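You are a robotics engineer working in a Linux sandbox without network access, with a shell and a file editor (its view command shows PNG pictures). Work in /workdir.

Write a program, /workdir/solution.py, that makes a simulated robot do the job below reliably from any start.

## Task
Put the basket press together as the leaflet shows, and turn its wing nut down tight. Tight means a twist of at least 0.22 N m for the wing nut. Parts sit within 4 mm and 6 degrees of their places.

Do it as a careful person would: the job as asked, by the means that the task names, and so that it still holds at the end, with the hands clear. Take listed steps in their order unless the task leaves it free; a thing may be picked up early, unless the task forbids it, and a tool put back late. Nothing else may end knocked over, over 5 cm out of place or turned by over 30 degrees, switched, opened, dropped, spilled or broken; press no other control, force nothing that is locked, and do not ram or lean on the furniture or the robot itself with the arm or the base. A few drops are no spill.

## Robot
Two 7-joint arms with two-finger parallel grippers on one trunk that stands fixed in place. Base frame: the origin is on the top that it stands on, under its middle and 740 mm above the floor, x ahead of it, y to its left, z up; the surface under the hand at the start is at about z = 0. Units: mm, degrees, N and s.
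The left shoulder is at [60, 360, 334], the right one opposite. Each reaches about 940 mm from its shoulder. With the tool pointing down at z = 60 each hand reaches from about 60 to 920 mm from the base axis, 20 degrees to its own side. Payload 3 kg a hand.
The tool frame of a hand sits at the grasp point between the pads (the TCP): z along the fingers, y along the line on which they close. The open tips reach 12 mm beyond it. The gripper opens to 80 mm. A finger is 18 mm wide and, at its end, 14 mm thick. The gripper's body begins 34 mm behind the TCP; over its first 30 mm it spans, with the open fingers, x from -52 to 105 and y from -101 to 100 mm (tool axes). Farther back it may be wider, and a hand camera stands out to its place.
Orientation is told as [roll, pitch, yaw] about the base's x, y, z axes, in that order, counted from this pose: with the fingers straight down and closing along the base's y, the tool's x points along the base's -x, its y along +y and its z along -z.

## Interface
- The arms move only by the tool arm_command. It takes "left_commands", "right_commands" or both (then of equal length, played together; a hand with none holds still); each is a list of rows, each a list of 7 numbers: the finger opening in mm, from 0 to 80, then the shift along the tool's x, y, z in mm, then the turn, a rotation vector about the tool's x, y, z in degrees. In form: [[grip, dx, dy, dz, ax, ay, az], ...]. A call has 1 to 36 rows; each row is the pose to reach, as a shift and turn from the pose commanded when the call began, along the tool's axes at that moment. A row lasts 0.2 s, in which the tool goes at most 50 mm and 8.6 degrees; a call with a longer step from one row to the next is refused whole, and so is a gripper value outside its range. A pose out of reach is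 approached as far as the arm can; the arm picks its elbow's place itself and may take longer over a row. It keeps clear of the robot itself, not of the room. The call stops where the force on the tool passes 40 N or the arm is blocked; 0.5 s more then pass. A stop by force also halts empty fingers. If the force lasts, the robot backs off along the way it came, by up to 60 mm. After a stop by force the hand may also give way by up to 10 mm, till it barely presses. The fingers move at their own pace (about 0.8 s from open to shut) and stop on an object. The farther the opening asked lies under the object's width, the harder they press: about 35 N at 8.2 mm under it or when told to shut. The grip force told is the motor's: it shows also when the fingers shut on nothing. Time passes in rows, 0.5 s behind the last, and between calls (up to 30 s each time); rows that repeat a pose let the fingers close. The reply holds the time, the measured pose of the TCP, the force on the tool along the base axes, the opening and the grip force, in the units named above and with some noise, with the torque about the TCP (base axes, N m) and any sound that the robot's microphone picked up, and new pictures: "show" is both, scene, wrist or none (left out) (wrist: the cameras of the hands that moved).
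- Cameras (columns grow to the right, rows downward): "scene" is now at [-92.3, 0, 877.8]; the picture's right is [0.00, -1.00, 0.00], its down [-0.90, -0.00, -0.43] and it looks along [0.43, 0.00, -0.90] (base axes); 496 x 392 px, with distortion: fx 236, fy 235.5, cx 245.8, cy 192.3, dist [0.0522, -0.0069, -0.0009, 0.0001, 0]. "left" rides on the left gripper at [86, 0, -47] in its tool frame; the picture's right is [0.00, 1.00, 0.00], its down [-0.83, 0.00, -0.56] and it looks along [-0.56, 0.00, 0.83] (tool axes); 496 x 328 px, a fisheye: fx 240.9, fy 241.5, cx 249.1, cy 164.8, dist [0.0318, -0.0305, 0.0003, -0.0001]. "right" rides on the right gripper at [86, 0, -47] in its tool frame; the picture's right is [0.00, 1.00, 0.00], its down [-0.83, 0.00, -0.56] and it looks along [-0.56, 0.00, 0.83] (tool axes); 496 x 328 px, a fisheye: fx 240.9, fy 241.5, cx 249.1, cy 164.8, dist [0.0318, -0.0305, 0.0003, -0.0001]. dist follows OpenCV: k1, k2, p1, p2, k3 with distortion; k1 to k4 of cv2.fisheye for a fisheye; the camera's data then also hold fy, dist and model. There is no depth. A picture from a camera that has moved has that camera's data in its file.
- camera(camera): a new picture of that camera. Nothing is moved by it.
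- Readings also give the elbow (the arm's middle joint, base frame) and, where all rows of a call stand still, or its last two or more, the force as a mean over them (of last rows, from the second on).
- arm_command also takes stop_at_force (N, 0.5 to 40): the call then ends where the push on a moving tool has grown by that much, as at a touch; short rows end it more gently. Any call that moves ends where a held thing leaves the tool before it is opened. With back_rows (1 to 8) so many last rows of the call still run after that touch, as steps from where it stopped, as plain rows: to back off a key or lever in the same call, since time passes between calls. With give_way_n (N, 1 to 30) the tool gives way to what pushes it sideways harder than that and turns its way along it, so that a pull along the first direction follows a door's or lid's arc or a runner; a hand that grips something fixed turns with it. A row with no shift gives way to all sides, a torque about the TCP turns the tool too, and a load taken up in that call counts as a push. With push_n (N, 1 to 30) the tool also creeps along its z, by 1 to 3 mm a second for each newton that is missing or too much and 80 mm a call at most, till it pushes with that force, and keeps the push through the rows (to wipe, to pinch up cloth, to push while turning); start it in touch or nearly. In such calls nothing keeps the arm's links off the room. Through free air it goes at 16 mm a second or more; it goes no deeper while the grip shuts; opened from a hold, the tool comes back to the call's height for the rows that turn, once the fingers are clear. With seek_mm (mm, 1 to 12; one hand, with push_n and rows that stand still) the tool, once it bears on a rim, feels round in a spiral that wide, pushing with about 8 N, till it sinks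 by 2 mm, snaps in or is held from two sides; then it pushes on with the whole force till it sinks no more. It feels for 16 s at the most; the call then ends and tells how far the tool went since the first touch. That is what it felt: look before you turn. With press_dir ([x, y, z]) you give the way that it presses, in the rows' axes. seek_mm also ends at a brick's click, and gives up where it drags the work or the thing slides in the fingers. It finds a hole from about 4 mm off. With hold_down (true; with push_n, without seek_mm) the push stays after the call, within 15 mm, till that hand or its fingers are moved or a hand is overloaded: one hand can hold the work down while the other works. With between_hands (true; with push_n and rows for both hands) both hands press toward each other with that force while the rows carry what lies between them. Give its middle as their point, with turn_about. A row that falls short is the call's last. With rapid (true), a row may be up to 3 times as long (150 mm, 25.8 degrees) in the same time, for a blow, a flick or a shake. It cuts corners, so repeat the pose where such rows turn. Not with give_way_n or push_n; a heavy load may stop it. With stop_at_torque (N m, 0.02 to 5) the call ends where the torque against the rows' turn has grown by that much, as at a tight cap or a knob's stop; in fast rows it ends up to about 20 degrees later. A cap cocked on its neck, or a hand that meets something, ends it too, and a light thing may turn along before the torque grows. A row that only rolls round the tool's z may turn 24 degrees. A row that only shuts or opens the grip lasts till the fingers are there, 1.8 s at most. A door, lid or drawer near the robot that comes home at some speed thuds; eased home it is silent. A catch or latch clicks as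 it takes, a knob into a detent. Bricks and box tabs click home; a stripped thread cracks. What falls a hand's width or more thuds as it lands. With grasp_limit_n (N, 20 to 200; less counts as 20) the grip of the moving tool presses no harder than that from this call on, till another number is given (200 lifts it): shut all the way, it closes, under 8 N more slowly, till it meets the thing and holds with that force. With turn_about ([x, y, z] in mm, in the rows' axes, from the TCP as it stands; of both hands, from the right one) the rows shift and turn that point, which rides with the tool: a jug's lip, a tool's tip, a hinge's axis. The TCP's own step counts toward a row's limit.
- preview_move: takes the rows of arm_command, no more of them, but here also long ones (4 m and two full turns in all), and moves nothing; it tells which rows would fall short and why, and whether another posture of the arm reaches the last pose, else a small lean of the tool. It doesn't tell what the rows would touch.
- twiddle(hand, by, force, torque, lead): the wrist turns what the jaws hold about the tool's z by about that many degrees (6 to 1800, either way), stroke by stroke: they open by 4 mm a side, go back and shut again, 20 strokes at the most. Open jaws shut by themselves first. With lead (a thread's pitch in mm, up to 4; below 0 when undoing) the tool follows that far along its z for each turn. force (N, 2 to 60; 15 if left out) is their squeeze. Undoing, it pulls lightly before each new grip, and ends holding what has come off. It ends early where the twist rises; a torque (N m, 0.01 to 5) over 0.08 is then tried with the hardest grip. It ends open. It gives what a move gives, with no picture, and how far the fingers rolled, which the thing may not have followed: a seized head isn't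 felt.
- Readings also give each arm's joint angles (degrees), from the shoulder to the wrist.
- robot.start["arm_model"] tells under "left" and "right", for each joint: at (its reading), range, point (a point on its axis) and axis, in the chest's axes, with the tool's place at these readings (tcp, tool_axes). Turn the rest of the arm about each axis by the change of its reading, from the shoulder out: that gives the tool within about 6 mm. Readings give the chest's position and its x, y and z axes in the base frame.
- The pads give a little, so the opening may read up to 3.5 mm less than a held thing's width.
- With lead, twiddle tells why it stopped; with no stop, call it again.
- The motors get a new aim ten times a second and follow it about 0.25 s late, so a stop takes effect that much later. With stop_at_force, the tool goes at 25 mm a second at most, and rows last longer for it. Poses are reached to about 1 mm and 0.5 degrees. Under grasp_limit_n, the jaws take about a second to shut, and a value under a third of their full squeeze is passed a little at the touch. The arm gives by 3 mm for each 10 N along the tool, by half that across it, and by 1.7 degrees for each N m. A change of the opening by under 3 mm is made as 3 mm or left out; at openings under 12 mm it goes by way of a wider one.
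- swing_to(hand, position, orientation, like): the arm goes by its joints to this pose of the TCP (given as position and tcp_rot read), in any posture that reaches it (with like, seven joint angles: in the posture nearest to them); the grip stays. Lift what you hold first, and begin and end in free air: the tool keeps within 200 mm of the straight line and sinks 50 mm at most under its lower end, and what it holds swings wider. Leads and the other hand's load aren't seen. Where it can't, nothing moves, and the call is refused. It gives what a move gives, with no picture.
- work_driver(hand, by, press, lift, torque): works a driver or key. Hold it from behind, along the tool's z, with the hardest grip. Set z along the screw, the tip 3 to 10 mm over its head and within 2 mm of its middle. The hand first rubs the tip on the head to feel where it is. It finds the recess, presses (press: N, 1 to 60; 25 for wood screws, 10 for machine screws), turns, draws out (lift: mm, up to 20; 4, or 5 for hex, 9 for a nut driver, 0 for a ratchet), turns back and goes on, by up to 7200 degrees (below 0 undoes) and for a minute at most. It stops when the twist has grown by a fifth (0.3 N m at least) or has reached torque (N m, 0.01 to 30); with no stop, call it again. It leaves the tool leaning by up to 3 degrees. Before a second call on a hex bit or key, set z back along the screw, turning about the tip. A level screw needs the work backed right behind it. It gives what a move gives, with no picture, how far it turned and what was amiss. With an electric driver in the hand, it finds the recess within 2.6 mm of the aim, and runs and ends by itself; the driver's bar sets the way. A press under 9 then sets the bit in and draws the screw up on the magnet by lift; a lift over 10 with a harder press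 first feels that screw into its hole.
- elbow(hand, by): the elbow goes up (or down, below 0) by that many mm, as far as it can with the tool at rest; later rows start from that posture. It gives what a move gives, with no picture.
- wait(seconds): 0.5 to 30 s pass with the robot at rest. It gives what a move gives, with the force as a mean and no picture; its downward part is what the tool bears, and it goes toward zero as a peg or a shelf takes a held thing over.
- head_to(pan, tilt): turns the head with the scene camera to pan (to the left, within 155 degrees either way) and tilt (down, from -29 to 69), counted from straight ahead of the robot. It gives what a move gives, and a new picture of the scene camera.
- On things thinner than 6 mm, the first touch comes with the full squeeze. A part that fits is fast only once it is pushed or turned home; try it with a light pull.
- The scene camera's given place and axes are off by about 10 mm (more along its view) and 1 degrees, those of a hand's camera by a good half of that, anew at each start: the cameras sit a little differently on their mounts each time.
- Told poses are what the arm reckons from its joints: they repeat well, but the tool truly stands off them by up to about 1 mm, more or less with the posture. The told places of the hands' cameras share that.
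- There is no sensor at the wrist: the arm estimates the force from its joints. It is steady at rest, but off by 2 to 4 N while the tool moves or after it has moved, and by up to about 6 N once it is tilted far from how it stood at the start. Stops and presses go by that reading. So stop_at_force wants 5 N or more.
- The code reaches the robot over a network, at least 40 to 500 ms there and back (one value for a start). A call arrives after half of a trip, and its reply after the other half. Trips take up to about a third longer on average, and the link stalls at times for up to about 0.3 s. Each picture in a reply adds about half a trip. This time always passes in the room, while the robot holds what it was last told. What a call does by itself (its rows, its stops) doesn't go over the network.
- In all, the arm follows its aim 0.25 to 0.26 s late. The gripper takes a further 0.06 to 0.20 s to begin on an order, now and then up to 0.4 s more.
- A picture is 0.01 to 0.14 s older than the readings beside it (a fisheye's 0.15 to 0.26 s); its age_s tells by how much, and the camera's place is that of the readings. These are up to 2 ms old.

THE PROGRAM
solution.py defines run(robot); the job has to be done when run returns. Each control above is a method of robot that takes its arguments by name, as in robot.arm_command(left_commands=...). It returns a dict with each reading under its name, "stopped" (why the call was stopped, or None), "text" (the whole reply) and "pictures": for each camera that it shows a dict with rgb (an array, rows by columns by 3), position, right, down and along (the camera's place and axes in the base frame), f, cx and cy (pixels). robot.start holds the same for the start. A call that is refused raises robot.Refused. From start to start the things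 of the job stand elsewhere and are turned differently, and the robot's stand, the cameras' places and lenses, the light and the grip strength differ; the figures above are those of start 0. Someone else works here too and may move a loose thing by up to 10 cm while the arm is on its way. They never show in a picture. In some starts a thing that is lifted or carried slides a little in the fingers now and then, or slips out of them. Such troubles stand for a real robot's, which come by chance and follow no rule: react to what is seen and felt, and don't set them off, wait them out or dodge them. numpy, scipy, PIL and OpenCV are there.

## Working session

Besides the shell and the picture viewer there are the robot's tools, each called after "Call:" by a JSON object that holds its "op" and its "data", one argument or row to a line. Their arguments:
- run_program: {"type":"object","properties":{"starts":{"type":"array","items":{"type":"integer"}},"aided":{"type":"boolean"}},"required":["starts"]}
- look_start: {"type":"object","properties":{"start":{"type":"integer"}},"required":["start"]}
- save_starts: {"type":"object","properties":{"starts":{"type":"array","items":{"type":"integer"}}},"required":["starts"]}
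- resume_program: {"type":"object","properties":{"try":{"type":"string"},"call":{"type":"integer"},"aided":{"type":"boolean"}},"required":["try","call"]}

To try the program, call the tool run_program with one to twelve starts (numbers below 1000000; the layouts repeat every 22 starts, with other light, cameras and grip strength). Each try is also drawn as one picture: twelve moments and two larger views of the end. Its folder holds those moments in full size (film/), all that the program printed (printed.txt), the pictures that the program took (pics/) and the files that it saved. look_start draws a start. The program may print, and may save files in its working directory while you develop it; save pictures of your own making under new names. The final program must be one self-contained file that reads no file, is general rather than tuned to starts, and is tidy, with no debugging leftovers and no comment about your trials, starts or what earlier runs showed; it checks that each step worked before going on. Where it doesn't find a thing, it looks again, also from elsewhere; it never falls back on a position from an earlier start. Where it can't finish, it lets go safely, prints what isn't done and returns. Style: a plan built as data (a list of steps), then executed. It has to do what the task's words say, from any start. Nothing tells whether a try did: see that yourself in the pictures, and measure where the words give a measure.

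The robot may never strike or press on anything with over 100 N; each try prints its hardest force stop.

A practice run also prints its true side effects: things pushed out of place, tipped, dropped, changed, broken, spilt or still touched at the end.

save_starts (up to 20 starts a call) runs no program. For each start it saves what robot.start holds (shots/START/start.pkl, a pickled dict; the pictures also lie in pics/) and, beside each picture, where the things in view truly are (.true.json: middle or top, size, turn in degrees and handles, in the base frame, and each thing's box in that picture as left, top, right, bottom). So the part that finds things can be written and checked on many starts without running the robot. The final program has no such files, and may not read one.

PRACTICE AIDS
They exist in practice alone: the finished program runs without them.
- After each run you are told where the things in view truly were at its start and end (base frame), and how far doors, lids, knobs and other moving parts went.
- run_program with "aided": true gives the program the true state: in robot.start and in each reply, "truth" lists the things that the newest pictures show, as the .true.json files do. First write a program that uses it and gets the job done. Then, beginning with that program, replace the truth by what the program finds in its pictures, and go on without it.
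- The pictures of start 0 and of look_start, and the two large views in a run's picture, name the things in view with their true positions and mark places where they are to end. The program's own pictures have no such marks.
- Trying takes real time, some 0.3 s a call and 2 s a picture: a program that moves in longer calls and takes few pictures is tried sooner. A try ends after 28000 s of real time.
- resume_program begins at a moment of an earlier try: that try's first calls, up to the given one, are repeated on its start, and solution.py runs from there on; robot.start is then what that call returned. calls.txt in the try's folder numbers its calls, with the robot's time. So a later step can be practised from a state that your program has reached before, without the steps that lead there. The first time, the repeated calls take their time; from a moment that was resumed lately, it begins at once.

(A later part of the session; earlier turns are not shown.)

```bash
cd /workdir; sed -n '/== put the wing nut/,$p' runs/022_start5/log.txt | cut -c1-220
```

```text
== put the wing nut on the spindle after call 138 clock 315.4
  #38 inspect NUT 0.71 at [ 162.9 -225.3   12.6] tilt 0.5  err [-0.1 -0.3 -1.4] true tilt 0
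  plan nut (4.4, 'left', 'grip', 5, 'to', [314.0, 5.0, 161.0]) 1.5s
  #39 take NUT 0.68 at [ 162.7 -225.1   13.1] tilt 0.1 d [-0.2  0.3 -0.4  0.1  0.   0.1] err [-0.3 -0.1 -0.9] true tilt 0
    c152 l {'stop_at_force': 8} p[165.1, -224.1, 18.3] f[-0.9, -1.4, -0.4] t[0.23, 0.03, -0.05] w40.0  
    c153 l {} p[165.0, -224.1, 18.2] f[-0.9, -1.4, -0.4] t[0.21, 0.04, -0.04] w23.8  
  #40 check_hold NUT 0.51 at [ 170.  -221.7   51.8] tilt 0.1 d [-0.3 -0.3 -0.3 -0.  -0.1  0.1] err [-1.  -0.7 -0.2] true tilt 0
  #41 check_hold NUT 0.61 at [313.2   5.9 204.9] tilt 0.4 d [-0.1 -0.  -0.3  0.1  0.1 -0.2] err [-0.8  0.9 -1.1] true tilt 0
  #42 sees_press PRESS 0.83 at [313.3   5.   -0.5] tilt 0.0 d [ 0.4 -0.  -0.5 -0.   0.  -0. ] 
  #43 check_hold NUT 0.57 at [313.2   4.6 176.7] tilt 0.3 d [-0.   0.  -0.2  0.   0.1 -0. ] err [-0.8  0.6 -0.3] true tilt 0
  #44 sees_press PRESS 0.88 at [313.6   4.6  -0.5] tilt 0.1 d [-0.5 -0.1 -0.5 -0.   0.  -0.1] 
    c162 l {'stop_at_force': 10} p[314.8, 2.3, 166.7] f[0.7, -1.7, -1.3] t[0.47, 0.21, 0.03] w23.8 stopped in row 12 (left hand): the force on the tool changed by as muc 
    c163 l {'stop_at_force': 10} p[314.8, 2.3, 166.8] f[1.4, -2.1, -1.8] t[0.48, 0.28, -0.02] w23.8  
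== turn the wing nut down tight after call 166 clock 366.0
  #45 measure_press PRESS 0.89 at [313.8   4.6   0.3] tilt 0.1 d [-0.1 -0.2  0.3 -0.1  0.   0.1] 
  #46 sight_nut NUT 0.67 at [314.    4.6 160.9] tilt 0.7 d [ 0.2  0.3 -1.  -0.1 -0.7  0.5] err [-0.   0.6 -1.1] true tilt 0
  #47 sight_nut NUT 0.67 at [314.    4.6 160.8] tilt 0.5 d [  0.3   0.2  -1.   -0.2  -0.5 -19.5] err [-0.   0.6 -1.2] true tilt 0
  #48 sight_nut NUT 0.68 at [314.    4.7 160.8] tilt 0.6 d [  0.3   0.2  -1.1  -0.4  -0.5 -39.2] err [ 0.   0.7 -1.2] true tilt 0
  #49 sight_nut NUT 0.26 at [313.9   4.8 160.6] tilt 0.1 d [  0.3   0.2  -1.2  -0.1   0.  -11.5] err [-0.1  0.8 -1.4] true tilt 0
  #50 sight_nut NUT 0.24 at [313.9   4.8 160.8] tilt 0.1 d [ 0.4  0.1 -1.  -0.1 -0.  -0.8] err [-0.1  0.8 -1.2] true tilt 0
  #51 sight_nut NUT 0.24 at [313.9   4.7 160.8] tilt 0.1 d [  0.3  -0.1  -1.1   0.1   0.1 -18. ] err [-0.1  0.7 -1.2] true tilt 0
  #52 sight_nut NUT 0.22 at [313.9   4.6 161. ] tilt 0.3 d [ 0.1 -0.2 -0.8  0.1 -0.3 25.1] err [-0.1  0.6 -1. ] true tilt 0
  #53 sight_nut NUT 0.27 at [313.9   4.6 160.8] tilt 0.6 d [ 0.  -0.3 -1.  -0.2  0.5 33.2] err [-0.1  0.6 -1.2] true tilt 0
  #54 sight_nut NUT 0.69 at [314.    4.5 160.9] tilt 0.7 d [-0.1 -0.4 -1.  -0.1  0.6 20.4] err [-0.   0.5 -1.1] true tilt 0
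    c178 r {'stop_at_force': 10} p[313.6, 4.6, 165.3] f[1.4, 1.1, -0.5] t[0.0, -0.09, 0.06] w80.0  
  #55 sight_nut NUT 0.72 at [313.7   4.7 160.9] tilt 0.4 d [ 0.  -0.1  0.1 -0.1 -0.4  0. ] err [-0.3  0.7 -1.1] true tilt 0
  #56 sight_nut NUT 0.71 at [313.7   4.7 160.9] tilt 0.4 d [  0.   -0.1   0.   -0.1  -0.4 -19.9] err [-0.3  0.7 -1.1] true tilt 0
  #57 sight_nut NUT 0.27 at [313.6   5.3 160.8] tilt 0.3 d [  0.2  -0.6  -0.    0.2   0.2 -30.3] err [-0.4  1.3 -1.2] true tilt 0
  #58 sight_nut NUT 0.29 at [313.7   5.2 160.8] tilt 0.4 d [ -0.1  -0.6  -0.    0.3  -0.3 -23.6] err [-0.3  1.2 -1.2] true tilt 0
  #59 sight_nut NUT 0.33 at [313.7   5.2 160.7] tilt 0.6 d [ -0.3  -0.6  -0.1   0.3  -0.6 -29.8] err [-0.3  1.2 -1.3] true tilt 0
  #60 sight_nut NUT 0.24 at [313.5   4.7 161. ] tilt 0.4 d [ 0.  -0.2  0.2 -0.1  0.4 28.8] err [-0.5  0.7 -1. ] true tilt 0
  #61 sight_nut NUT 0.22 at [313.8   4.7 160.9] tilt 1.0 d [-0.2  0.2  0.  -0.7  0.8 24.8] err [-0.2  0.7 -1.1] true tilt 0
  #62 sight_nut NUT 0.23 at [313.7   4.7 160.9] tilt 1.0 d [-0.1  0.1  0.   0.2  1.   6.3] err [-0.3  0.7 -1.1] true tilt 0
  #63 sight_nut NUT 0.70 at [313.7   4.9 160.9] tilt 0.4 d [-0.3  0.1  0.   0.2  0.4 20.1] err [-0.3  0.9 -1.1] true tilt 0
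    c181 r {} p[313.6, 4.6, 163.4] f[1.0, -0.6, -1.3] t[0.22, 0.19, 0.15] w23.8  
    c182 r {'stop_at_torque': 0.45, 'push_n': 5} p[313.6, 4.6, 163.0] f[0.9, -1.0, 5.9] t[0.09, 0.17, 0.11] w23.8  
  #64 sight_nut NUT 0.31 at [313.8   4.6 160.7] tilt 0.3 d [ -0.1  -0.2  -0.3   0.4   0.1 -17.8] err [-0.2  0.6 -0.3] true tilt 0
  #65 sight_nut NUT 0.63 at [313.9   4.6 160.6] tilt 0.4 d [-0.3 -0.1 -0.3 -0.  -0.5 31.2] err [-0.1  0.6 -0.4] true tilt 0
  #66 sight_nut NUT 0.65 at [313.6   4.6 160.6] tilt 0.1 d [ 0.   0.1 -0.3  0.   0.  11.2] err [-0.4  0.6 -0.4] true tilt 0
  #67 sight_nut NUT 0.63 at [313.7   4.6 160.6] tilt 0.2 d [-0.2  0.  -0.3 -0.1 -0.3 -8.8] err [-0.3  0.6 -0.4] true tilt 0
  #68 sight_nut NUT 0.63 at [313.9   4.6 160.6] tilt 0.4 d [ -0.2   0.1  -0.3  -0.3  -0.4 -28.8] err [-0.1  0.6 -0.4] true tilt 0
  #69 sight_nut NUT 0.24 at [313.8   4.7 160.7] tilt 0.4 d [ -0.2   0.1  -0.3   0.4   0.1 -32.8] err [-0.2  0.7 -0.3] true tilt 0
  #70 sight_nut NUT 0.26 at [314.    4.6 160.6] tilt 0.8 d [-0.2  0.4 -0.3 -0.4 -0.8 -5.8] err [ 0.   0.6 -0.4] true tilt 0
  #71 sight_nut NUT 0.40 at [314.    4.7 160.6] tilt 0.6 d [-0.1  0.4 -0.3 -0.3 -0.5 11.7] err [-0.   0.7 -0.4] true tilt 0
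  #72 sight_nut NUT 0.38 at [313.9   4.7 160.6] tilt 0.3 d [-0.   0.3 -0.3 -0.3 -0.1 -6.7] err [-0.1  0.7 -0.4] true tilt 0
    c186 r {} p[314.1, 4.7, 161.8] f[1.2, 1.0, -0.8] t[-0.07, 0.23, 0.07] w24.0  
    c187 r {'stop_at_torque': 0.45, 'push_n': 5} p[313.1, 4.6, 160.9] f[-4.8, -2.5, 3.9] t[0.28, -0.13, 0.07] w24.0  
  #73 sight_nut NUT 0.67 at [313.6   4.4 159.6] tilt 0.6 d [-0.   0.2 -1.  -0.2  0.5  0.1] err [-0.4  0.4 -1.4] true tilt 0
  #74 sight_nut NUT 0.67 at [313.6   4.4 159.6] tilt 0.6 d [  0.1   0.2  -1.   -0.1   0.5 -19.9] err [-0.4  0.4 -1.4] true tilt 0
  #75 sight_nut NUT 0.26 at [314.1   4.5 159.4] tilt 1.2 d [-0.4  0.4 -1.2 -0.1 -1.3  5. ] err [ 0.1  0.5 -1.6] true tilt 0
  #76 sight_nut NUT 0.22 at [314.1   4.3 159.5] tilt 1.0 d [-0.1  0.6 -1.1 -0.8 -0.7  2. ] err [ 0.1  0.3 -1.5] true tilt 0
  #77 sight_nut NUT 0.35 at [313.7   4.4 159.6] tilt 0.7 d [ 0.2  0.2 -1.  -0.6 -0.5 17.5] err [-0.3  0.4 -1.4] true tilt 0
  #78 sight_nut NUT 0.40 at [314.2   4.4 159.3] tilt 0.5 d [ 0.3  0.6 -1.3 -0.6  0.2 -0.6] err [ 0.2  0.4 -1.7] true tilt 0
  #79 sight_nut NUT 0.35 at [313.5   4.5 159.8] tilt 0.4 d [  0.1  -0.1  -0.8  -0.4   0.2 -14. ] err [-0.5  0.5 -1.2] true tilt 0
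  #80 sight_nut NUT 0.36 at [313.9   4.4 159.6] tilt 0.7 d [  0.4   0.1  -1.1  -0.4   0.7 -22.3] err [-0.1  0.4 -1.4] true tilt 0
  #81 sight_nut NUT 0.64 at [313.5   4.4 159.7] tilt 0.4 d [ 0.  -0.2 -1.   0.2 -0.3 20. ] err [-0.5  0.4 -1.3] true tilt 0
    c191 r {} p[314.4, 4.4, 161.6] f[1.1, 1.2, 0.9] t[0.01, 0.05, 0.1] w24.0  
    c192 r {'stop_at_torque': 0.45} p[312.8, 4.9, 160.9] f[-3.2, 1.7, 2.0] t[0.05, 0.0, -0.05] w24.0  
  #82 sight_nut NUT 0.69 at [313.4   4.6 158.9] tilt 0.5 d [ 0.2  0.1 -0.7  0.1  0.4 -0.4] err [-0.6  0.6 -1.1] true tilt 0
  #83 sight_nut NUT 0.65 at [313.6   4.5 158.9] tilt 0.3 d [  0.    0.1  -0.7   0.1  -0.4 -20.3] err [-0.4  0.5 -1.1] true tilt 0
  #84 sight_nut NUT 0.30 at [313.8   4.5 158.8] tilt 0.8 d [-0.1  0.2 -0.9 -0.3 -0.9  2.7] err [-0.2  0.5 -1.2] true tilt 0
  #85 sight_nut NUT 0.22 at [314.1   4.6 158.7] tilt 1.4 d [-0.3  0.4 -1.  -0.7 -1.3  0.8] err [ 0.1  0.6 -1.3] true tilt 0
  #86 sight_nut NUT 0.36 at [313.6   4.7 158.9] tilt 1.2 d [-0.1 -0.  -0.7 -0.1 -1.2 22.3] err [-0.4  0.7 -1.1] true tilt 0
  #87 sight_nut NUT 0.38 at [314.    4.6 158.8] tilt 0.6 d [ 0.   0.4 -0.9 -0.7 -0.2 -1.8] err [ 0.   0.6 -1.2] true tilt 0
  #88 sight_nut NUT 0.37 at [313.6   4.7 159. ] tilt 0.2 d [ -0.    0.1  -0.7  -0.3  -0.  -14.5] err [-0.4  0.7 -1. ] true tilt 0
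  #89 sight_nut NUT 0.34 at [313.7   4.4 158.9] tilt 0.4 d [  0.2  -0.   -0.7  -0.3   0.3 -24.9] err [-0.3  0.4 -1.1] true tilt 0
  #90 sight_nut NUT 0.65 at [313.4   4.6 158.9] tilt 0.4 d [-0.1 -0.1 -0.7  0.  -0.3 19.7] err [-0.6  0.6 -1.1] true tilt 0
    c196 r {} p[313.7, 4.7, 162.5] f[0.5, -0.3, 0.4] t[-0.05, 0.07, 0.01] w23.8  
    c197 r {'stop_at_torque': 0.45} p[313.3, 4.7, 162.0] f[1.9, 0.0, -0.9] t[0.25, 0.06, -0.17] w23.8  
  #91 sight_nut NUT 0.64 at [313.3   4.7 158.4] tilt 0.6 d [ 0.3  0.  -0.6 -0.3  0.4  0.2] err [-0.7  0.7 -0.6] true tilt 0
  #92 sight_nut NUT 0.65 at [313.4   4.6 158.4] tilt 0.6 d [  0.2  -0.   -0.6  -0.2   0.5 -19.8] err [-0.6  0.6 -0.6] true tilt 0
  #93 sight_nut NUT 0.48 at [313.7   4.5 158.2] tilt 0.7 d [ -0.    0.2  -0.7  -0.2   0.6 -37.1] err [-0.3  0.5 -0.8] true tilt 0
  #94 sight_nut NUT 0.22 at [313.9   4.6 158.4] tilt 0.7 d [ -0.2   0.2  -0.5  -0.2   0.6 -15.6] err [-0.1  0.6 -0.6] true tilt 0
  #95 sight_nut NUT 0.37 at [314.2   4.7 158.3] tilt 0.5 d [-0.2  0.5 -0.7 -0.4  0.4 23.5] err [ 0.2  0.7 -0.7] true tilt 0
  #96 sight_nut NUT 0.40 at [314.1   4.6 158.2] tilt 0.7 d [-0.   0.5 -0.7 -0.3  0.7  5.4] err [ 0.1  0.6 -0.8] true tilt 0
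  #97 sight_nut NUT 0.40 at [314.    4.6 158.2] tilt 0.8 d [  0.1   0.4  -0.7   0.2   0.8 -14.2] err [-0.   0.6 -0.8] true tilt 0
  #98 sight_nut NUT 0.24 at [313.9   4.7 158.3] tilt 1.9 d [ 0.2  0.3 -0.7 -0.4  1.9  9.5] err [-0.1  0.7 -0.7] true tilt 0
  #99 sight_nut NUT 0.60 at [313.5   4.6 158.3] tilt 0.5 d [-0.1 -0.1 -0.6  0.2 -0.4 20.2] err [-0.5  0.6 -0.7] true tilt 0
    c201 r {} p[313.6, 4.5, 161.3] f[0.8, 0.0, 0.0] t[-0.01, 0.07, -0.03] w23.8  
    c202 r {'stop_at_torque': 0.45} p[313.8, 4.7, 160.3] f[-0.8, 1.0, 0.1] t[0.02, -0.19, 0.1] w23.8  
  #100 sight_nut NUT 0.67 at [313.5   4.7 157.5] tilt 0.5 d [ 0.1 -0.1 -0.9 -0.1  0.4  0. ] err [-0.5  0.7 -1.5] true tilt 0
  #101 sight_nut NUT 0.66 at [313.6   4.7 157.4] tilt 0.4 d [ -0.1  -0.1  -0.9  -0.1   0.3 -20. ] err [-0.4  0.7 -1.6] true tilt 0
  #102 sight_nut NUT 0.42 at [313.8   4.6 157.4] tilt 0.4 d [ -0.1   0.1  -0.9  -0.4   0.2 -37.2] err [-0.2  0.6 -1.6] true tilt 0
  #103 sight_nut NUT 0.20 at [314.    4.7 157.5] tilt 0.4 d [ -0.3   0.3  -0.9   0.2   0.2 -16.8] err [-0.   0.7 -1.5] true tilt 0
  #104 sight_nut NUT 0.42 at [313.9   4.7 157.5] tilt 0.6 d [-0.2  0.3 -0.9 -0.2 -0.6 19.3] err [-0.1  0.7 -1.5] true tilt 0
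  #105 sight_nut NUT 0.37 at [314.    4.6 157.5] tilt 0.3 d [ 0.   0.4 -0.9  0.   0.3  9.9] err [-0.   0.6 -1.5] true tilt 0
  #106 sight_nut NUT 0.37 at [313.9   4.6 157.5] tilt 0.6 d [ 0.1  0.3 -0.9 -0.1  0.7 -8.8] err [-0.1  0.6 -1.5] true tilt 0
  #107 sight_nut NUT 0.25 at [313.7   4.8 157.5] tilt 0.7 d [-0.1  0.2 -0.9 -0.3  0.7  7.3] err [-0.3  0.8 -1.5] true tilt 0
  #108 sight_nut NUT 0.64 at [313.5   4.7 157.4] tilt 0.4 d [-0.1  0.  -1.   0.1 -0.3 20. ] err [-0.5  0.7 -1.6] true tilt 0
    c206 r {} p[313.1, 4.8, 160.2] f[1.0, 0.7, 0.3] t[0.08, -0.08, 0.02] w23.8  
    c207 r {'stop_at_torque': 0.45} p[314.0, 4.4, 159.6] f[3.4, 0.5, -1.9] t[0.13, -0.03, 0.29] w23.8  
  #109 sight_nut NUT 0.66 at [313.5   4.6 157. ] tilt 0.5 d [ 0.1  0.  -0.5  0.2  0.4 -0.7] err [-0.5  0.6 -1. ] true tilt 0
  #110 sight_nut NUT 0.62 at [313.6   4.6 157.1] tilt 0.5 d [  0.    0.   -0.4   0.1  -0.5 -20.6] err [-0.4  0.6 -0.9] true tilt 0
  #111 sight_nut NUT 0.36 at [313.8   4.6 156.9] tilt 0.5 d [ -0.1   0.1  -0.5   0.1   0.4 -36.8] err [-0.2  0.6 -1.1] true tilt 0
  #112 sight_nut NUT 0.21 at [313.6   4.7 157.4] tilt 0.4 d [-0.1 -0.  -0.1  0.  -0.4  3.8] err [-0.4  0.7 -0.6] true tilt 0
  #113 sight_nut NUT 0.39 at [314.    4.5 157. ] tilt 0.6 d [-0.   0.4 -0.5 -0.3 -0.5 23.2] err [ 0.   0.5 -1. ] true tilt 0
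  #114 sight_nut NUT 0.38 at [314.    4.5 157. ] tilt 0.4 d [ 0.1  0.4 -0.4 -0.4 -0.2  3.9] err [-0.   0.5 -1. ] true tilt 0
  #115 sight_nut NUT 0.39 at [314.1   4.5 156.8] tilt 0.6 d [  0.3   0.5  -0.7  -0.4   0.5 -12.5] err [ 0.1  0.5 -1.2] true tilt 0
  #116 sight_nut NUT 0.24 at [313.9   4.6 157. ] tilt 0.6 d [ 0.2  0.2 -0.5 -0.5  0.5 23.3] err [-0.1  0.6 -1. ] true tilt 0
  #117 sight_nut NUT 0.58 at [313.7   4.6 157.1] tilt 0.4 d [ 0.1  0.  -0.4 -0.2  0.5 19.3] err [-0.3  0.6 -0.9] true tilt 0
    c211 r {} p[314.2, 4.4, 159.8] f[0.1, -2.6, 0.8] t[0.14, -0.06, 0.1] w23.8  
    c212 r {'stop_at_torque': 0.45} p[312.9, 4.8, 159.3] f[-1.4, 0.4, 0.2] t[0.11, -0.15, 0.18] w23.8  
  #118 sight_nut NUT 0.61 at [313.3   4.6 156.2] tilt 0.4 d [ 0.3  0.1 -0.8 -0.1  0.3  0.8] err [-0.7  0.6 -0.8] true tilt 0
  #119 sight_nut NUT 0.61 at [313.3   4.6 156.2] tilt 0.3 d [  0.3  -0.   -0.8   0.    0.2 -19.2] err [-0.7  0.6 -0.8] true tilt 0
  #120 sight_nut NUT 0.52 at [313.5   4.4 156.1] tilt 0.7 d [  0.2   0.1  -0.9  -0.4   0.5 -38.1] err [-0.5  0.4 -0.9] true tilt 0
  #121 sight_nut NUT 0.23 at [313.9   4.4 156.2] tilt 0.5 d [ -0.1   0.4  -0.8   0.1   0.4 -17.8] err [-0.1  0.4 -0.8] true tilt 0
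  #122 sight_nut NUT 0.33 at [314.1   4.5 156. ] tilt 0.3 d [-0.1  0.5 -1.  -0.3  0.1 30.6] err [ 0.1  0.5 -1. ] true tilt 0
  #123 sight_nut NUT 0.40 at [314.1   4.5 156.1] tilt 0.2 d [ 0.1  0.5 -0.9 -0.2  0.2  1.3] err [ 0.1  0.5 -0.9] true tilt 0
  #124 sight_nut NUT 0.33 at [313.5   4.6 156.6] tilt 0.1 d [-0.  -0.1 -0.4  0.   0.1 -7.2] err [-0.5  0.6 -0.4] true tilt 0
  #125 sight_nut NUT 0.29 at [313.8   4.5 156.2] tilt 0.8 d [ 0.2  0.1 -0.8 -0.2  0.8  3.8] err [-0.2  0.5 -0.8] true tilt 0
  #126 sight_nut NUT 0.63 at [313.5   4.5 156.2] tilt 0.5 d [-0.1 -0.1 -0.8  0.  -0.4 20.8] err [-0.5  0.5 -0.8] true tilt 0
    c216 r {} p[313.8, 4.6, 159.3] f[-0.4, 0.7, 1.0] t[-0.05, -0.06, 0.16] w23.8  
    c217 r {'stop_at_torque': 0.45} p[313.4, 4.6, 158.5] f[-0.4, 0.6, 1.1] t[0.16, -0.01, 0.09] w23.8  
  #127 sight_nut NUT 0.59 at [313.3   4.5 155.4] tilt 0.5 d [-0.2 -0.2 -0.8  0.  -0.4 -0.3] err [-0.7  0.5 -1.6] true tilt 0
  #128 sight_nut NUT 0.53 at [313.7   4.5 155.4] tilt 0.5 d [  0.   -0.1  -0.8   0.3  -0.4 -20.2] err [-0.3  0.5 -1.6] true tilt 0
  #129 sight_nut NUT 0.30 at [313.5   4.5 155.5] tilt 1.5 d [ -0.1  -0.   -0.7  -0.2  -1.4 -10. ] err [-0.5  0.5 -1.5] true tilt 0
  #130 sight_nut NUT 0.21 at [313.4   4.5 155.7] tilt 0.9 d [ -0.2   0.1  -0.5  -0.   -0.9 -18.2] err [-0.6  0.5 -1.3] true tilt 0
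  #131 sight_nut NUT 0.35 at [313.9   4.6 155.3] tilt 0.6 d [ 0.1 -0.3 -0.8  0.6 -0.2 17. ] err [-0.1  0.6 -1.7] true tilt 0
  #132 sight_nut NUT 0.31 at [313.7   4.5 155.5] tilt 0.2 d [-0.1 -0.1 -0.7  0.3 -0.  13.1] err [-0.3  0.5 -1.5] true tilt 0
  #133 sight_nut NUT 0.30 at [313.6   4.5 155.6] tilt 0.2 d [-0.1  0.  -0.6  0.3  0.  -6.9] err [-0.4  0.5 -1.4] true tilt 0
  #134 sight_nut NUT 0.27 at [313.8   4.6 155.5] tilt 0.4 d [-0.1 -0.1 -0.7 -0.1 -0.4  3.1] err [-0.2  0.6 -1.5] true tilt 0
  #135 sight_nut NUT 0.58 at [313.3   4.5 155.5] tilt 0.4 d [ 0.2  0.2 -0.7 -0.1  0.3 19.7] err [-0.7  0.5 -1.5] true tilt 0
    c221 r {} p[313.6, 4.6, 158.6] f[0.2, 0.6, -0.6] t[-0.15, 0.06, 0.19] w23.8  
    c222 r {'stop_at_torque': 0.45} p[313.4, 4.7, 157.8] f[0.8, -0.4, -1.0] t[0.22, 0.21, 0.08] w23.8  
  #136 sight_nut NUT 0.51 at [313.8   4.6 154.8] tilt 0.2 d [ 0.2  0.  -0.7  0.2 -0.   0.4] err [-0.2  0.6 -1.2] true tilt 0
  #137 sight_nut NUT 0.48 at [313.8   4.7 154.8] tilt 0.4 d [  0.2   0.   -0.6   0.4   0.2 -19.6] err [-0.2  0.7 -1.2] true tilt 0
  #138 sight_nut NUT 0.24 at [314.    4.7 154.7] tilt 1.0 d [  0.4  -0.1  -0.7   0.3   1.1 -23.4] err [ 0.   0.7 -1.3] true tilt 0
  #139 sight_nut NUT 0.20 at [313.7   4.6 154.7] tilt 0.4 d [  0.   -0.   -0.7  -0.2  -0.3 -17.8] err [-0.3  0.6 -1.3] true tilt 0
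  #140 sight_nut NUT 0.37 at [314.    4.6 154.6] tilt 0.7 d [ 0.2 -0.3 -0.8  0.1  0.7 24.8] err [-0.   0.6 -1.4] true tilt 0
  #141 sight_nut NUT 0.32 at [314.    4.5 154.8] tilt 0.6 d [-0.1 -0.4 -0.6  0.7 -0.  13.4] err [-0.   0.5 -1.2] true tilt 0
  #142 sight_nut NUT 0.37 at [313.8   4.6 154.8] tilt 0.3 d [ -0.1  -0.2  -0.6   0.2  -0.3 -14. ] err [-0.2  0.6 -1.2] true tilt 0
  #143 sight_nut NUT 0.26 at [313.8   4.6 154.8] tilt 0.5 d [-0.1 -0.2 -0.6  0.1 -0.6  3.3] err [-0.2  0.6 -1.2] true tilt 0
  #144 sight_nut NUT 0.55 at [313.6   4.7 154.8] tilt 0.2 d [-0.  -0.  -0.6 -0.2 -0.2 20.3] err [-0.4  0.7 -1.2] true tilt 0
    c226 r {} p[313.8, 4.6, 157.7] f[-0.2, 1.4, 0.0] t[-0.03, 0.07, 0.0] w23.8  
    c227 r {'stop_at_torque': 0.45} p[313.5, 4.4, 157.0] f[1.9, 0.0, 1.7] t[0.18, 0.34, 0.02] w23.8  
  #145 sight_nut NUT 0.64 at [313.4   4.4 154.2] tilt 0.1 d [ 0.1  0.3 -0.7  0.  -0.2 -0.5] err [-0.6  0.4 -0.8] true tilt 0
  #146 sight_nut NUT 0.61 at [313.6   4.3 154.2] tilt 0.7 d [  0.    0.3  -0.7  -0.1  -0.8 -20.4] err [-0.4  0.3 -0.8] true tilt 0
  #147 sight_nut NUT 0.25 at [314.    4.4 154.1] tilt 0.5 d [-0.2  0.4 -0.8 -0.2 -0.6  1.2] err [-0.   0.4 -0.9] true tilt 0
  #148 sight_nut NUT 0.26 at [313.5   4.3 154.4] tilt 0.6 d [  0.3   0.1  -0.4  -0.3   0.5 -19.8] err [-0.5  0.3 -0.6] true tilt 0
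  #149 sight_nut NUT 0.31 at [313.9   4.5 154.1] tilt 0.5 d [-0.   0.3 -0.7 -0.1 -0.5 16.9] err [-0.1  0.5 -0.9] true tilt 0
  #150 sight_nut NUT 0.38 at [314.1   4.3 154. ] tilt 0.2 d [ 0.3  0.5 -0.8 -0.1  0.2  3.8] err [ 0.1  0.3 -1. ] true tilt 0
  #151 sight_nut NUT 0.27 at [313.3   4.5 154.3] tilt 0.3 d [ 0.1 -0.3 -0.5 -0.3  0.3 -5.6] err [-0.7  0.5 -0.7] true tilt 0
  #152 sight_nut NUT 0.28 at [313.9   4.4 154. ] tilt 0.7 d [ 0.4  0.1 -0.8  0.3  0.6  2.9] err [-0.1  0.4 -1. ] true tilt 0
  #153 sight_nut NUT 0.60 at [313.5   4.4 154.2] tilt 0.1 d [ 0.1 -0.2 -0.7  0.1  0.2 19.5] err [-0.5  0.4 -0.8] true tilt 0
    c231 r {} p[313.5, 4.6, 157.6] f[0.3, 0.7, 0.4] t[0.15, 0.22, 0.14] w23.8  
    c232 r {'stop_at_torque': 0.45} p[313.6, 4.5, 156.8] f[-1.0, -0.9, 3.2] t[0.07, -0.09, -0.02] w23.8  
  #154 sight_nut NUT 0.66 at [313.4   4.4 153.3] tilt 0.6 d [ 0.1  0.2 -0.9  0.1  0.5  0.7] err [-0.6  0.4 -0.7] true tilt 0
  #155 sight_nut NUT 0.66 at [313.5   4.4 153.3] tilt 0.6 d [  0.1   0.2  -0.9   0.2   0.5 -19.3] err [-0.5  0.4 -0.7] true tilt 0
  #156 sight_nut NUT 0.49 at [313.3   4.3 153.4] tilt 1.1 d [  0.5   0.1  -0.8  -0.8   0.7 -37.5] err [-0.7  0.3 -0.6] true tilt 0
  #157 sight_nut NUT 0.24 at [313.8   4.3 153.4] tilt 0.5 d [  0.1   0.4  -0.8   0.1   0.4 -16.9] err [-0.2  0.3 -0.6] true tilt 0
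  #158 sight_nut NUT 0.34 at [313.4   4.7 153.6] tilt 1.5 d [ 0.  -0.2 -0.6  0.2 -1.5 30.4] err [-0.6  0.7 -0.4] true tilt 0
  #159 sight_nut NUT 0.34 at [313.7   4.3 153.6] tilt 0.4 d [ 0.3  0.1 -0.6 -0.2 -0.4 15.7] err [-0.3  0.3 -0.4] true tilt 0
  #160 sight_nut NUT 0.34 at [313.    4.7 153.9] tilt 0.9 d [-0.3 -0.6 -0.3 -0.2 -0.9 -5. ] err [-1.   0.7 -0.1] true tilt 0
  #161 sight_nut NUT 0.21 at [313.8   4.5 153.3] tilt 1.2 d [ 0.2  0.1 -0.8  0.3  1.3  2. ] err [-0.2  0.5 -0.7] true tilt 0
  #162 sight_nut NUT 0.54 at [313.3   4.4 153.4] tilt 0.6 d [-0.1 -0.3 -0.8 -0.1 -0.5 20.6] err [-0.7  0.4 -0.6] true tilt 0
    c236 r {} p[314.2, 4.5, 156.0] f[0.0, -1.3, 0.8] t[0.19, 0.21, 0.06] w23.8  
    c237 r {'stop_at_torque': 0.45} p[313.0, 4.7, 155.3] f[-2.7, 0.3, 0.5] t[0.23, -0.14, 0.21] w23.8  
  #163 sight_nut NUT 0.70 at [313.2   4.5 152.6] tilt 0.5 d [ 0.4  0.2 -0.7  0.2  0.4 -0.7] err [-0.8  0.5 -1.4] true tilt 0
  #164 sight_nut NUT 0.63 at [313.5   4.5 152.6] tilt 0.4 d [  0.1   0.1  -0.7  -0.1  -0.4 -20.6] err [-0.5  0.5 -1.4] true tilt 0
  #165 sight_nut NUT 0.31 at [313.4   4.5 152.5] tilt 0.4 d [  0.2   0.   -0.8   0.1   0.3 -35.9] err [-0.6  0.5 -1.5] true tilt 0
  #166 sight_nut NUT 0.21 at [313.6   4.5 152.7] tilt 0.6 d [  0.1   0.1  -0.6   0.    0.6 -17.9] err [-0.4  0.5 -1.3] true tilt 0
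  #167 sight_nut NUT 0.35 at [313.    4.6 153.1] tilt 1.4 d [ 0.2 -0.6 -0.2  0.4 -1.4 31. ] err [-1.   0.6 -0.9] true tilt 0
  #168 sight_nut NUT 0.37 at [312.9   4.7 153.1] tilt 1.2 d [-0.  -0.7 -0.2  0.2 -1.1 11.6] err [-1.1  0.7 -0.9] true tilt 0
  #169 sight_nut NUT 0.36 at [313.2   4.6 152.9] tilt 0.4 d [-0.1 -0.4 -0.4 -0.1 -0.4 -4.7] err [-0.8  0.6 -1.1] true tilt 0
  #170 sight_nut NUT 0.31 at [313.6   4.6 152.6] tilt 1.0 d [ 0.   0.  -0.7  0.2  1.   2.3] err [-0.4  0.6 -1.4] true tilt 0
  #171 sight_nut NUT 0.65 at [313.5   4.5 152.6] tilt 0.3 d [-0.  -0.1 -0.7  0.2  0.3 19.4] err [-0.5  0.5 -1.4] true tilt 0
    c241 r {} p[313.3, 4.6, 155.4] f[-0.4, 2.0, 1.3] t[0.01, -0.15, 0.2] w23.8  
    c242 r {'stop_at_torque': 0.45} p[313.7, 4.7, 155.0] f[-1.0, -0.3, 0.6] t[0.36, -0.1, -0.24] w23.6 stopped in row 22 (right hand): the torque grew by the amount asked; t 
  TWIST 0.87 -1.2
  #172 sight_nut NUT 0.30 at [313.8   4.8 152.4] tilt 0.6 d [ -0.1  -0.2  -0.2   0.6  -0.3 -11.3] err [-0.2  0.8 -0.6] true tilt 0
  #173 sight_nut NUT 0.31 at [313.6   4.5 152.6] tilt 0.3 d [  0.    0.1  -0.    0.3  -0.  -22.9] err [-0.4  0.5 -0.4] true tilt 0
  #174 sight_nut NUT 0.31 at [313.5   5.  152.3] tilt 0.9 d [-0.1 -0.4 -0.3  0.5  0.6 27.6] err [-0.5  1.  -0.7] true tilt 0
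  #175 sight_nut NUT 0.25 at [313.7   4.8 152.4] tilt 0.4 d [-0.2 -0.  -0.2 -0.3 -0.4 16.1] err [-0.3  0.8 -0.6] true tilt 0
  #176 sight_nut NUT 0.67 at [313.3   4.2 152.7] tilt 0.5 d [ 0.5 -0.1  0.1 -0.3 -0.5 25.4] err [-0.7  0.2 -0.3] true tilt 0
  #177 sight_nut NUT 0.69 at [313.4   4.2 152.6] tilt 0.2 d [ 0.4 -0.2  0.  -0.2 -0.   5.6] err [-0.6  0.2 -0.4] true tilt 0
  #178 sight_nut NUT 0.68 at [313.4   4.2 152.5] tilt 0.3 d [  0.3  -0.3  -0.1  -0.2   0.3 -14.3] err [-0.6  0.2 -0.5] true tilt 0
  #179 sight_nut NUT 0.64 at [313.5   4.4 152.6] tilt 0.5 d [  0.1  -0.2   0.   -0.4  -0.4 -34.2] err [-0.5  0.4 -0.4] true tilt 0
  #180 sight_nut NUT 0.37 at [313.8   4.8 152.4] tilt 0.9 d [ 0.1  0.2 -0.2 -0.6 -0.6 14.6] err [-0.2  0.8 -0.6] true tilt 0
    c247 r {} p[313.5, 5.1, 155.4] f[-1.4, -0.7, -0.1] t[0.4, -0.07, 0.0] w23.8  
    c248 r {'stop_at_torque': 0.45} p[313.8, 5.1, 155.3] f[0.8, 1.4, -0.6] t[0.12, -0.04, -0.19] w23.6 stopped in row 10 (right hand): the torque grew by the amount asked; t 
  TWIST 0.54 -1.2
  #181 sight_nut NUT 0.71 at [313.3   4.3 152.6] tilt 0.6 d [ 0.3 -0.3  0.  -0.6 -0.1 -3.2] err [-0.7  0.3 -0.4] true tilt 0
  #182 sight_nut NUT 0.70 at [313.4   4.5 152.6] tilt 0.5 d [  0.1  -0.3  -0.   -0.6   0.1 -23. ] err [-0.6  0.5 -0.4] true tilt 0
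  #183 sight_nut NUT 0.27 at [313.7   4.9 152.4] tilt 0.6 d [ -0.1   0.3  -0.2  -0.6  -0.3 -32.5] err [-0.3  0.9 -0.6] true tilt 0
  #184 sight_nut NUT 0.27 at [313.6   4.8 152.5] tilt 0.4 d [-0.1  0.1 -0.1 -0.2 -0.3  9.7] err [-0.4  0.8 -0.5] true tilt 0
  #185 sight_nut NUT 0.26 at [313.5   4.6 152.5] tilt 0.4 d [ -0.1  -0.   -0.1   0.2  -0.3 -10. ] err [-0.5  0.6 -0.5] true tilt 0
  #186 sight_nut NUT 0.20 at [313.6   4.7 152.5] tilt 0.2 d [-0.   0.1 -0.1 -0.   0.3 11.1] err [-0.4  0.7 -0.5] true tilt 0
  #187 sight_nut NUT 0.17 at [313.8   4.6 152.4] tilt 0.7 d [ 0.1 -0.2 -0.2  0.4 -0.6 11.3] err [-0.2  0.6 -0.6] true tilt 0
  #188 sight_nut NUT 0.66 at [313.1   4.  152.9] tilt 0.8 d [-0.8  0.1  0.3  0.1  0.8 35.7] err [-0.9  0.  -0.1] true tilt 0
  #189 sight_nut NUT 0.68 at [313.2   4.2 152.7] tilt 0.5 d [-0.5  0.2  0.1  0.6  0.1 16.6] err [-0.8  0.2 -0.3] true tilt 0
ALL DONE
== end after call 256 clock 617.6
real 1309s cpu 120s calls 256
```

```bash
cd /workdir; sed -n '/== put the wing nut/,$p' runs/022_start20/log.txt | cut -c1-220 | head -60
```

```text
== put the wing nut on the spindle after call 144 clock 298.4
  #38 inspect NUT 0.70 at [ 195.4 -430.    22.4] tilt 0.1  err [-0.6 -0.  -1.6] true tilt 0
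  plan nut (4.0, 'right', 'grip', 15, 'to', [239.0, -42.0, 162.0]) 1.3s
  #39 take NUT 0.72 at [ 195.5 -429.7   23.3] tilt 0.0 d [ 0.3  0.1 -0.2  0.   0.  -0. ] err [-0.5  0.3 -0.7] true tilt 0
    c155 r {'stop_at_force': 8} p[198.1, -430.9, 30.8] f[2.0, 5.1, 0.4] t[-0.11, 0.13, 0.61] w74.4  
    c156 r {} p[198.2, -430.9, 30.9] f[1.9, 5.4, 0.5] t[-0.12, 0.1, 0.61] w57.6  
  #40 check_hold NUT 0.69 at [ 206.2 -437.    58. ] tilt 0.2 d [-0.4 -0.1 -0.3  0.2  0.1  0. ] err [-0.8 -0.   0. ] true tilt 0
  #41 check_hold NUT 0.48 at [238.4 -42.2 207.1] tilt 0.3 d [-0.   0.  -0.3 -0.   0.   0. ] err [-0.6 -1.2 -0.9] true tilt 0
  #42 sees_press PRESS 0.83 at [238.9 -42.5   0.6] tilt 0.0 d [ 0.3 -0.3  0.6  0.  -0.   0. ] 
  #43 check_hold NUT 0.56 at [239.3 -42.6 178.3] tilt 0.2 d [-0.1  0.  -0.2 -0.1 -0.  -0.1] err [-0.7  0.4 -0.7] true tilt 0
  #44 sees_press PRESS 0.85 at [238.8 -42.2   0.6] tilt 0.0 d [-0.1  0.3  0.6 -0.   0.  -0.1] 
    c163 r {'stop_at_force': 10} p[240.6, -40.5, 170.1] f[1.6, 2.4, -2.5] t[-0.14, 0.02, 0.44] w57.6  
== turn the wing nut down tight after call 166 clock 335.1
  #45 measure_press PRESS 0.86 at [238.3 -42.7   0.7] tilt 0.0 d [-0.5 -0.4  0.7 -0.   0.  -0.1] 
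  #46 sight_nut NUT 0.66 at [238.8 -42.6 160.7] tilt 0.3 d [ 0.3  0.4 -1.5 -0.1 -0.3  0.3] err [-0.2  0.4 -1.3] true tilt 0
  #47 sight_nut NUT 0.65 at [238.8 -42.5 160.6] tilt 0.4 d [  0.4   0.4  -1.6  -0.2  -0.3 -19.7] err [-0.2  0.5 -1.4] true tilt 0
  #48 sight_nut NUT 0.65 at [238.8 -42.5 160.6] tilt 0.4 d [  0.5   0.2  -1.6  -0.2  -0.3 -39.7] err [-0.2  0.5 -1.4] true tilt 0
  #49 sight_nut NUT 0.26 at [238.7 -42.7 160.8] tilt 0.4 d [ 0.4 -0.1 -1.4 -0.3  0.2 -4.9] err [-0.3  0.3 -1.2] true tilt 0
  #50 sight_nut NUT 0.21 at [238.7 -42.5 160.8] tilt 0.3 d [ 0.4 -0.1 -1.5 -0.2  0.3 -1.6] err [-0.3  0.5 -1.2] true tilt 0
  #51 sight_nut NUT 0.18 at [238.8 -42.4 160.7] tilt 0.3 d [ 0.5 -0.3 -1.5  0.   0.3 29.4] err [-0.2  0.6 -1.3] true tilt 0
  #52 sight_nut NUT 0.24 at [238.8 -42.4 160.8] tilt 0.7 d [ 0.4 -0.4 -1.4 -0.3  0.6 11.9] err [-0.2  0.6 -1.2] true tilt 0
  #53 sight_nut NUT 0.65 at [238.7 -42.6 160.7] tilt 0.4 d [-0.  -0.4 -1.5  0.   0.4 39.8] err [-0.3  0.4 -1.3] true tilt 0
  #54 sight_nut NUT 0.64 at [238.8 -42.7 160.8] tilt 0.4 d [-0.3 -0.5 -1.4  0.1  0.4 20.2] err [-0.2  0.3 -1.2] true tilt 0
    c177 r {'stop_at_force': 10} p[238.7, -42.2, 165.5] f[-0.2, 0.2, 0.5] t[0.16, -0.09, 0.07] w80.1  
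  #55 sight_nut NUT 0.74 at [238.7 -42.4 160.6] tilt 0.2 d [ 0.1  0.4 -0.1 -0.2  0.1 -0.1] err [-0.3  0.6 -1.4] true tilt 0
  #56 sight_nut NUT 0.74 at [238.7 -42.3 160.6] tilt 0.3 d [  0.2   0.4  -0.1  -0.2   0.2 -20. ] err [-0.3  0.7 -1.4] true tilt 0
  #57 sight_nut NUT 0.31 at [238.6 -42.3 160.7] tilt 0.7 d [  0.2   0.3   0.   -0.7   0.2 -32.8] err [-0.4  0.7 -1.3] true tilt 0
  #58 sight_nut NUT 0.25 at [238.5 -42.4 160.8] tilt 0.9 d [ 0.2  0.2  0.  -0.8  0.2 -4.6] err [-0.5  0.6 -1.2] true tilt 0
  #59 sight_nut NUT 0.26 at [238.5 -42.2 160.7] tilt 0.8 d [ 0.4  0.3 -0.  -0.5  0.6 10.1] err [-0.5  0.8 -1.3] true tilt 0
  #60 sight_nut NUT 0.26 at [238.5 -42.4 160.8] tilt 0.3 d [ 0.3 -0.   0.1 -0.1  0.2 18. ] err [-0.5  0.6 -1.2] true tilt 0
  #61 sight_nut NUT 0.21 at [238.5 -42.4 160.6] tilt 0.6 d [ 0.3 -0.1 -0.1  0.4 -0.5 17.8] err [-0.5  0.6 -1.4] true tilt 0
  #62 sight_nut NUT 0.59 at [238.4 -42.6 160.7] tilt 0.5 d [ 0.  -0.  -0.  -0.5 -0.  37. ] err [-0.6  0.4 -1.3] true tilt 0
  #63 sight_nut NUT 0.73 at [238.7 -42.4 160.7] tilt 0.2 d [ 0.1 -0.4 -0.   0.2 -0.  19.9] err [-0.3  0.6 -1.3] true tilt 0
    c180 r {} p[238.4, -42.3, 163.6] f[3.2, 1.6, -0.7] t[0.05, 0.05, 0.02] w23.4  
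    c181 r {'stop_at_torque': 0.45} p[238.8, -42.5, 163.1] f[4.7, -0.9, -0.1] t[0.27, -0.13, 0.17] w23.4  
  #64 sight_nut NUT 0.23 at [238.6 -42.4 160.3] tilt 0.8 d [ 0.   0.3 -0.3  0.7 -0.4 18.7] err [-0.4  0.6 -0.7] true tilt 0
  #65 sight_nut NUT 0.57 at [239.  -42.5 160.5] tilt 0.4 d [ 0.5  0.4 -0.2  0.3  0.3 20.6] err [-0.   0.5 -0.5] true tilt 0
  #66 sight_nut NUT 0.57 at [239.  -42.5 160.5] tilt 0.4 d [ 0.7  0.2 -0.2  0.4  0.2  0.7] err [ 0.   0.5 -0.5] true tilt 0
  #67 sight_nut NUT 0.56 at [239.  -42.5 160.4] tilt 0.4 d [  0.7  -0.   -0.2   0.4   0.2 -19.3] err [ 0.   0.5 -0.6] true tilt 0
  #68 sight_nut NUT 0.16 at [238.7 -42.5 160.7] tilt 0.7 d [  0.4  -0.1   0.1   0.2   0.6 -19.7] err [-0.3  0.5 -0.3] true tilt 0
  #69 sight_nut NUT 0.21 at [238.6 -42.7 160.6] tilt 0.8 d [ 0.1 -0.3 -0.1  0.8  0.1 -4.6] err [-0.4  0.3 -0.4] true tilt 0
  #70 sight_nut NUT 0.31 at [238.5 -42.7 160.7] tilt 0.4 d [-0.  -0.2  0.1  0.4 -0.1  0.2] err [-0.5  0.3 -0.3] true tilt 0
  #71 sight_nut NUT 0.24 at [238.3 -42.7 160.8] tilt 0.7 d [ -0.1  -0.    0.2   0.4  -0.6 -18.1] err [-0.7  0.3 -0.2] true tilt 0
  #72 sight_nut NUT 0.29 at [238.6 -42.1 161.2] tilt 0.3 d [ 0.4 -0.4  0.5 -0.2 -0.2 21.9] err [-0.4  0.9  0.2] true tilt 0
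    c185 r {} p[237.2, -42.4, 162.8] f[0.2, 2.5, -0.5] t[0.02, -0.05, -0.04] w23.4  
    c186 r {'stop_at_torque': 0.45} p[239.6, -42.9, 162.1] f[12.8, 3.9, -0.7] t[0.04, -0.06, 0.06] w23.4  
  #73 sight_nut NUT 0.53 at [238.6 -42.6 159.6] tilt 0.5 d [ 0.3  0.1 -0.9  0.3  0.4 -0.4] err [-0.4  0.4 -1.4] true tilt 0
  #74 sight_nut NUT 0.54 at [238.5 -42.6 159.6] tilt 0.2 d [  0.2   0.   -0.9   0.2  -0.  -20.5] err [-0.5  0.4 -1.4] true tilt 0
  #75 sight_nut NUT 0.18 at [238.5 -42.6 159.7] tilt 0.3 d [  0.2  -0.1  -0.8  -0.3   0.1 -20.4] err [-0.5  0.4 -1.3] true tilt 0
  #76 sight_nut NUT 0.22 at [238.6 -42.8 159.5] tilt 0.5 d [  0.1  -0.3  -0.9   0.5   0.2 -17.4] err [-0.4  0.2 -1.5] true tilt 0
  #77 sight_nut NUT 0.29 at [238.5 -42.3 159.7] tilt 0.4 d [ 0.3 -0.1 -0.8  0.3 -0.2 -1.8] err [-0.5  0.7 -1.3] true tilt 0
  #78 sight_nut NUT 0.22 at [238.2 -42.5 159.9] tilt 0.7 d [  0.1   0.1  -0.6   0.5  -0.5 -19. ] err [-0.8  0.5 -1.1] true tilt 0
  #79 sight_nut NUT 0.28 at [238.5 -42.4 160. ] tilt 0.8 d [ 0.1 -0.3 -0.5 -0.  -0.8 18.6] err [-0.5  0.6 -1. ] true tilt 0
  #80 sight_nut NUT 0.25 at [238.6 -42.6 159.8] tilt 0.9 d [-0.1 -0.2 -0.7  0.2 -0.9 -3.8] err [-0.4  0.4 -1.2] true tilt 0
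  #81 sight_nut NUT 0.48 at [238.3 -42.6 159.5] tilt 0.4 d [-0.  -0.1 -0.9 -0.2  0.3 19.5] err [-0.7  0.4 -1.5] true tilt 0
    c190 r {} p[235.8, -42.2, 162.7] f[-0.2, 1.9, -0.6] t[0.2, -0.14, 0.16] w23.4  
    c191 r {'stop_at_torque': 0.45} p[240.2, -44.3, 162.2] f[16.6, -5.1, -1.0] t[0.06, -0.07, 0.05] w23.4  
  #82 sight_nut NUT 0.52 at [238.2 -43.9 158.6] tilt 0.4 d [ 0.2 -1.3 -1.   0.2  0.3 -0.1] err [ 0.2  0.1 -1.4] true tilt 0
  #83 sight_nut NUT 0.56 at [238.2 -43.9 158.6] tilt 0.2 d [ -0.3  -1.3  -1.    0.2   0.  -19.9] err [ 0.2  0.1 -1.4] true tilt 0
  #84 sight_nut NUT 0.21 at [238.3 -44.  158.6] tilt 0.8 d [-0.7 -1.2 -1.   0.5  0.7  4.4] err [ 0.3  0.  -1.4] true tilt 0
```

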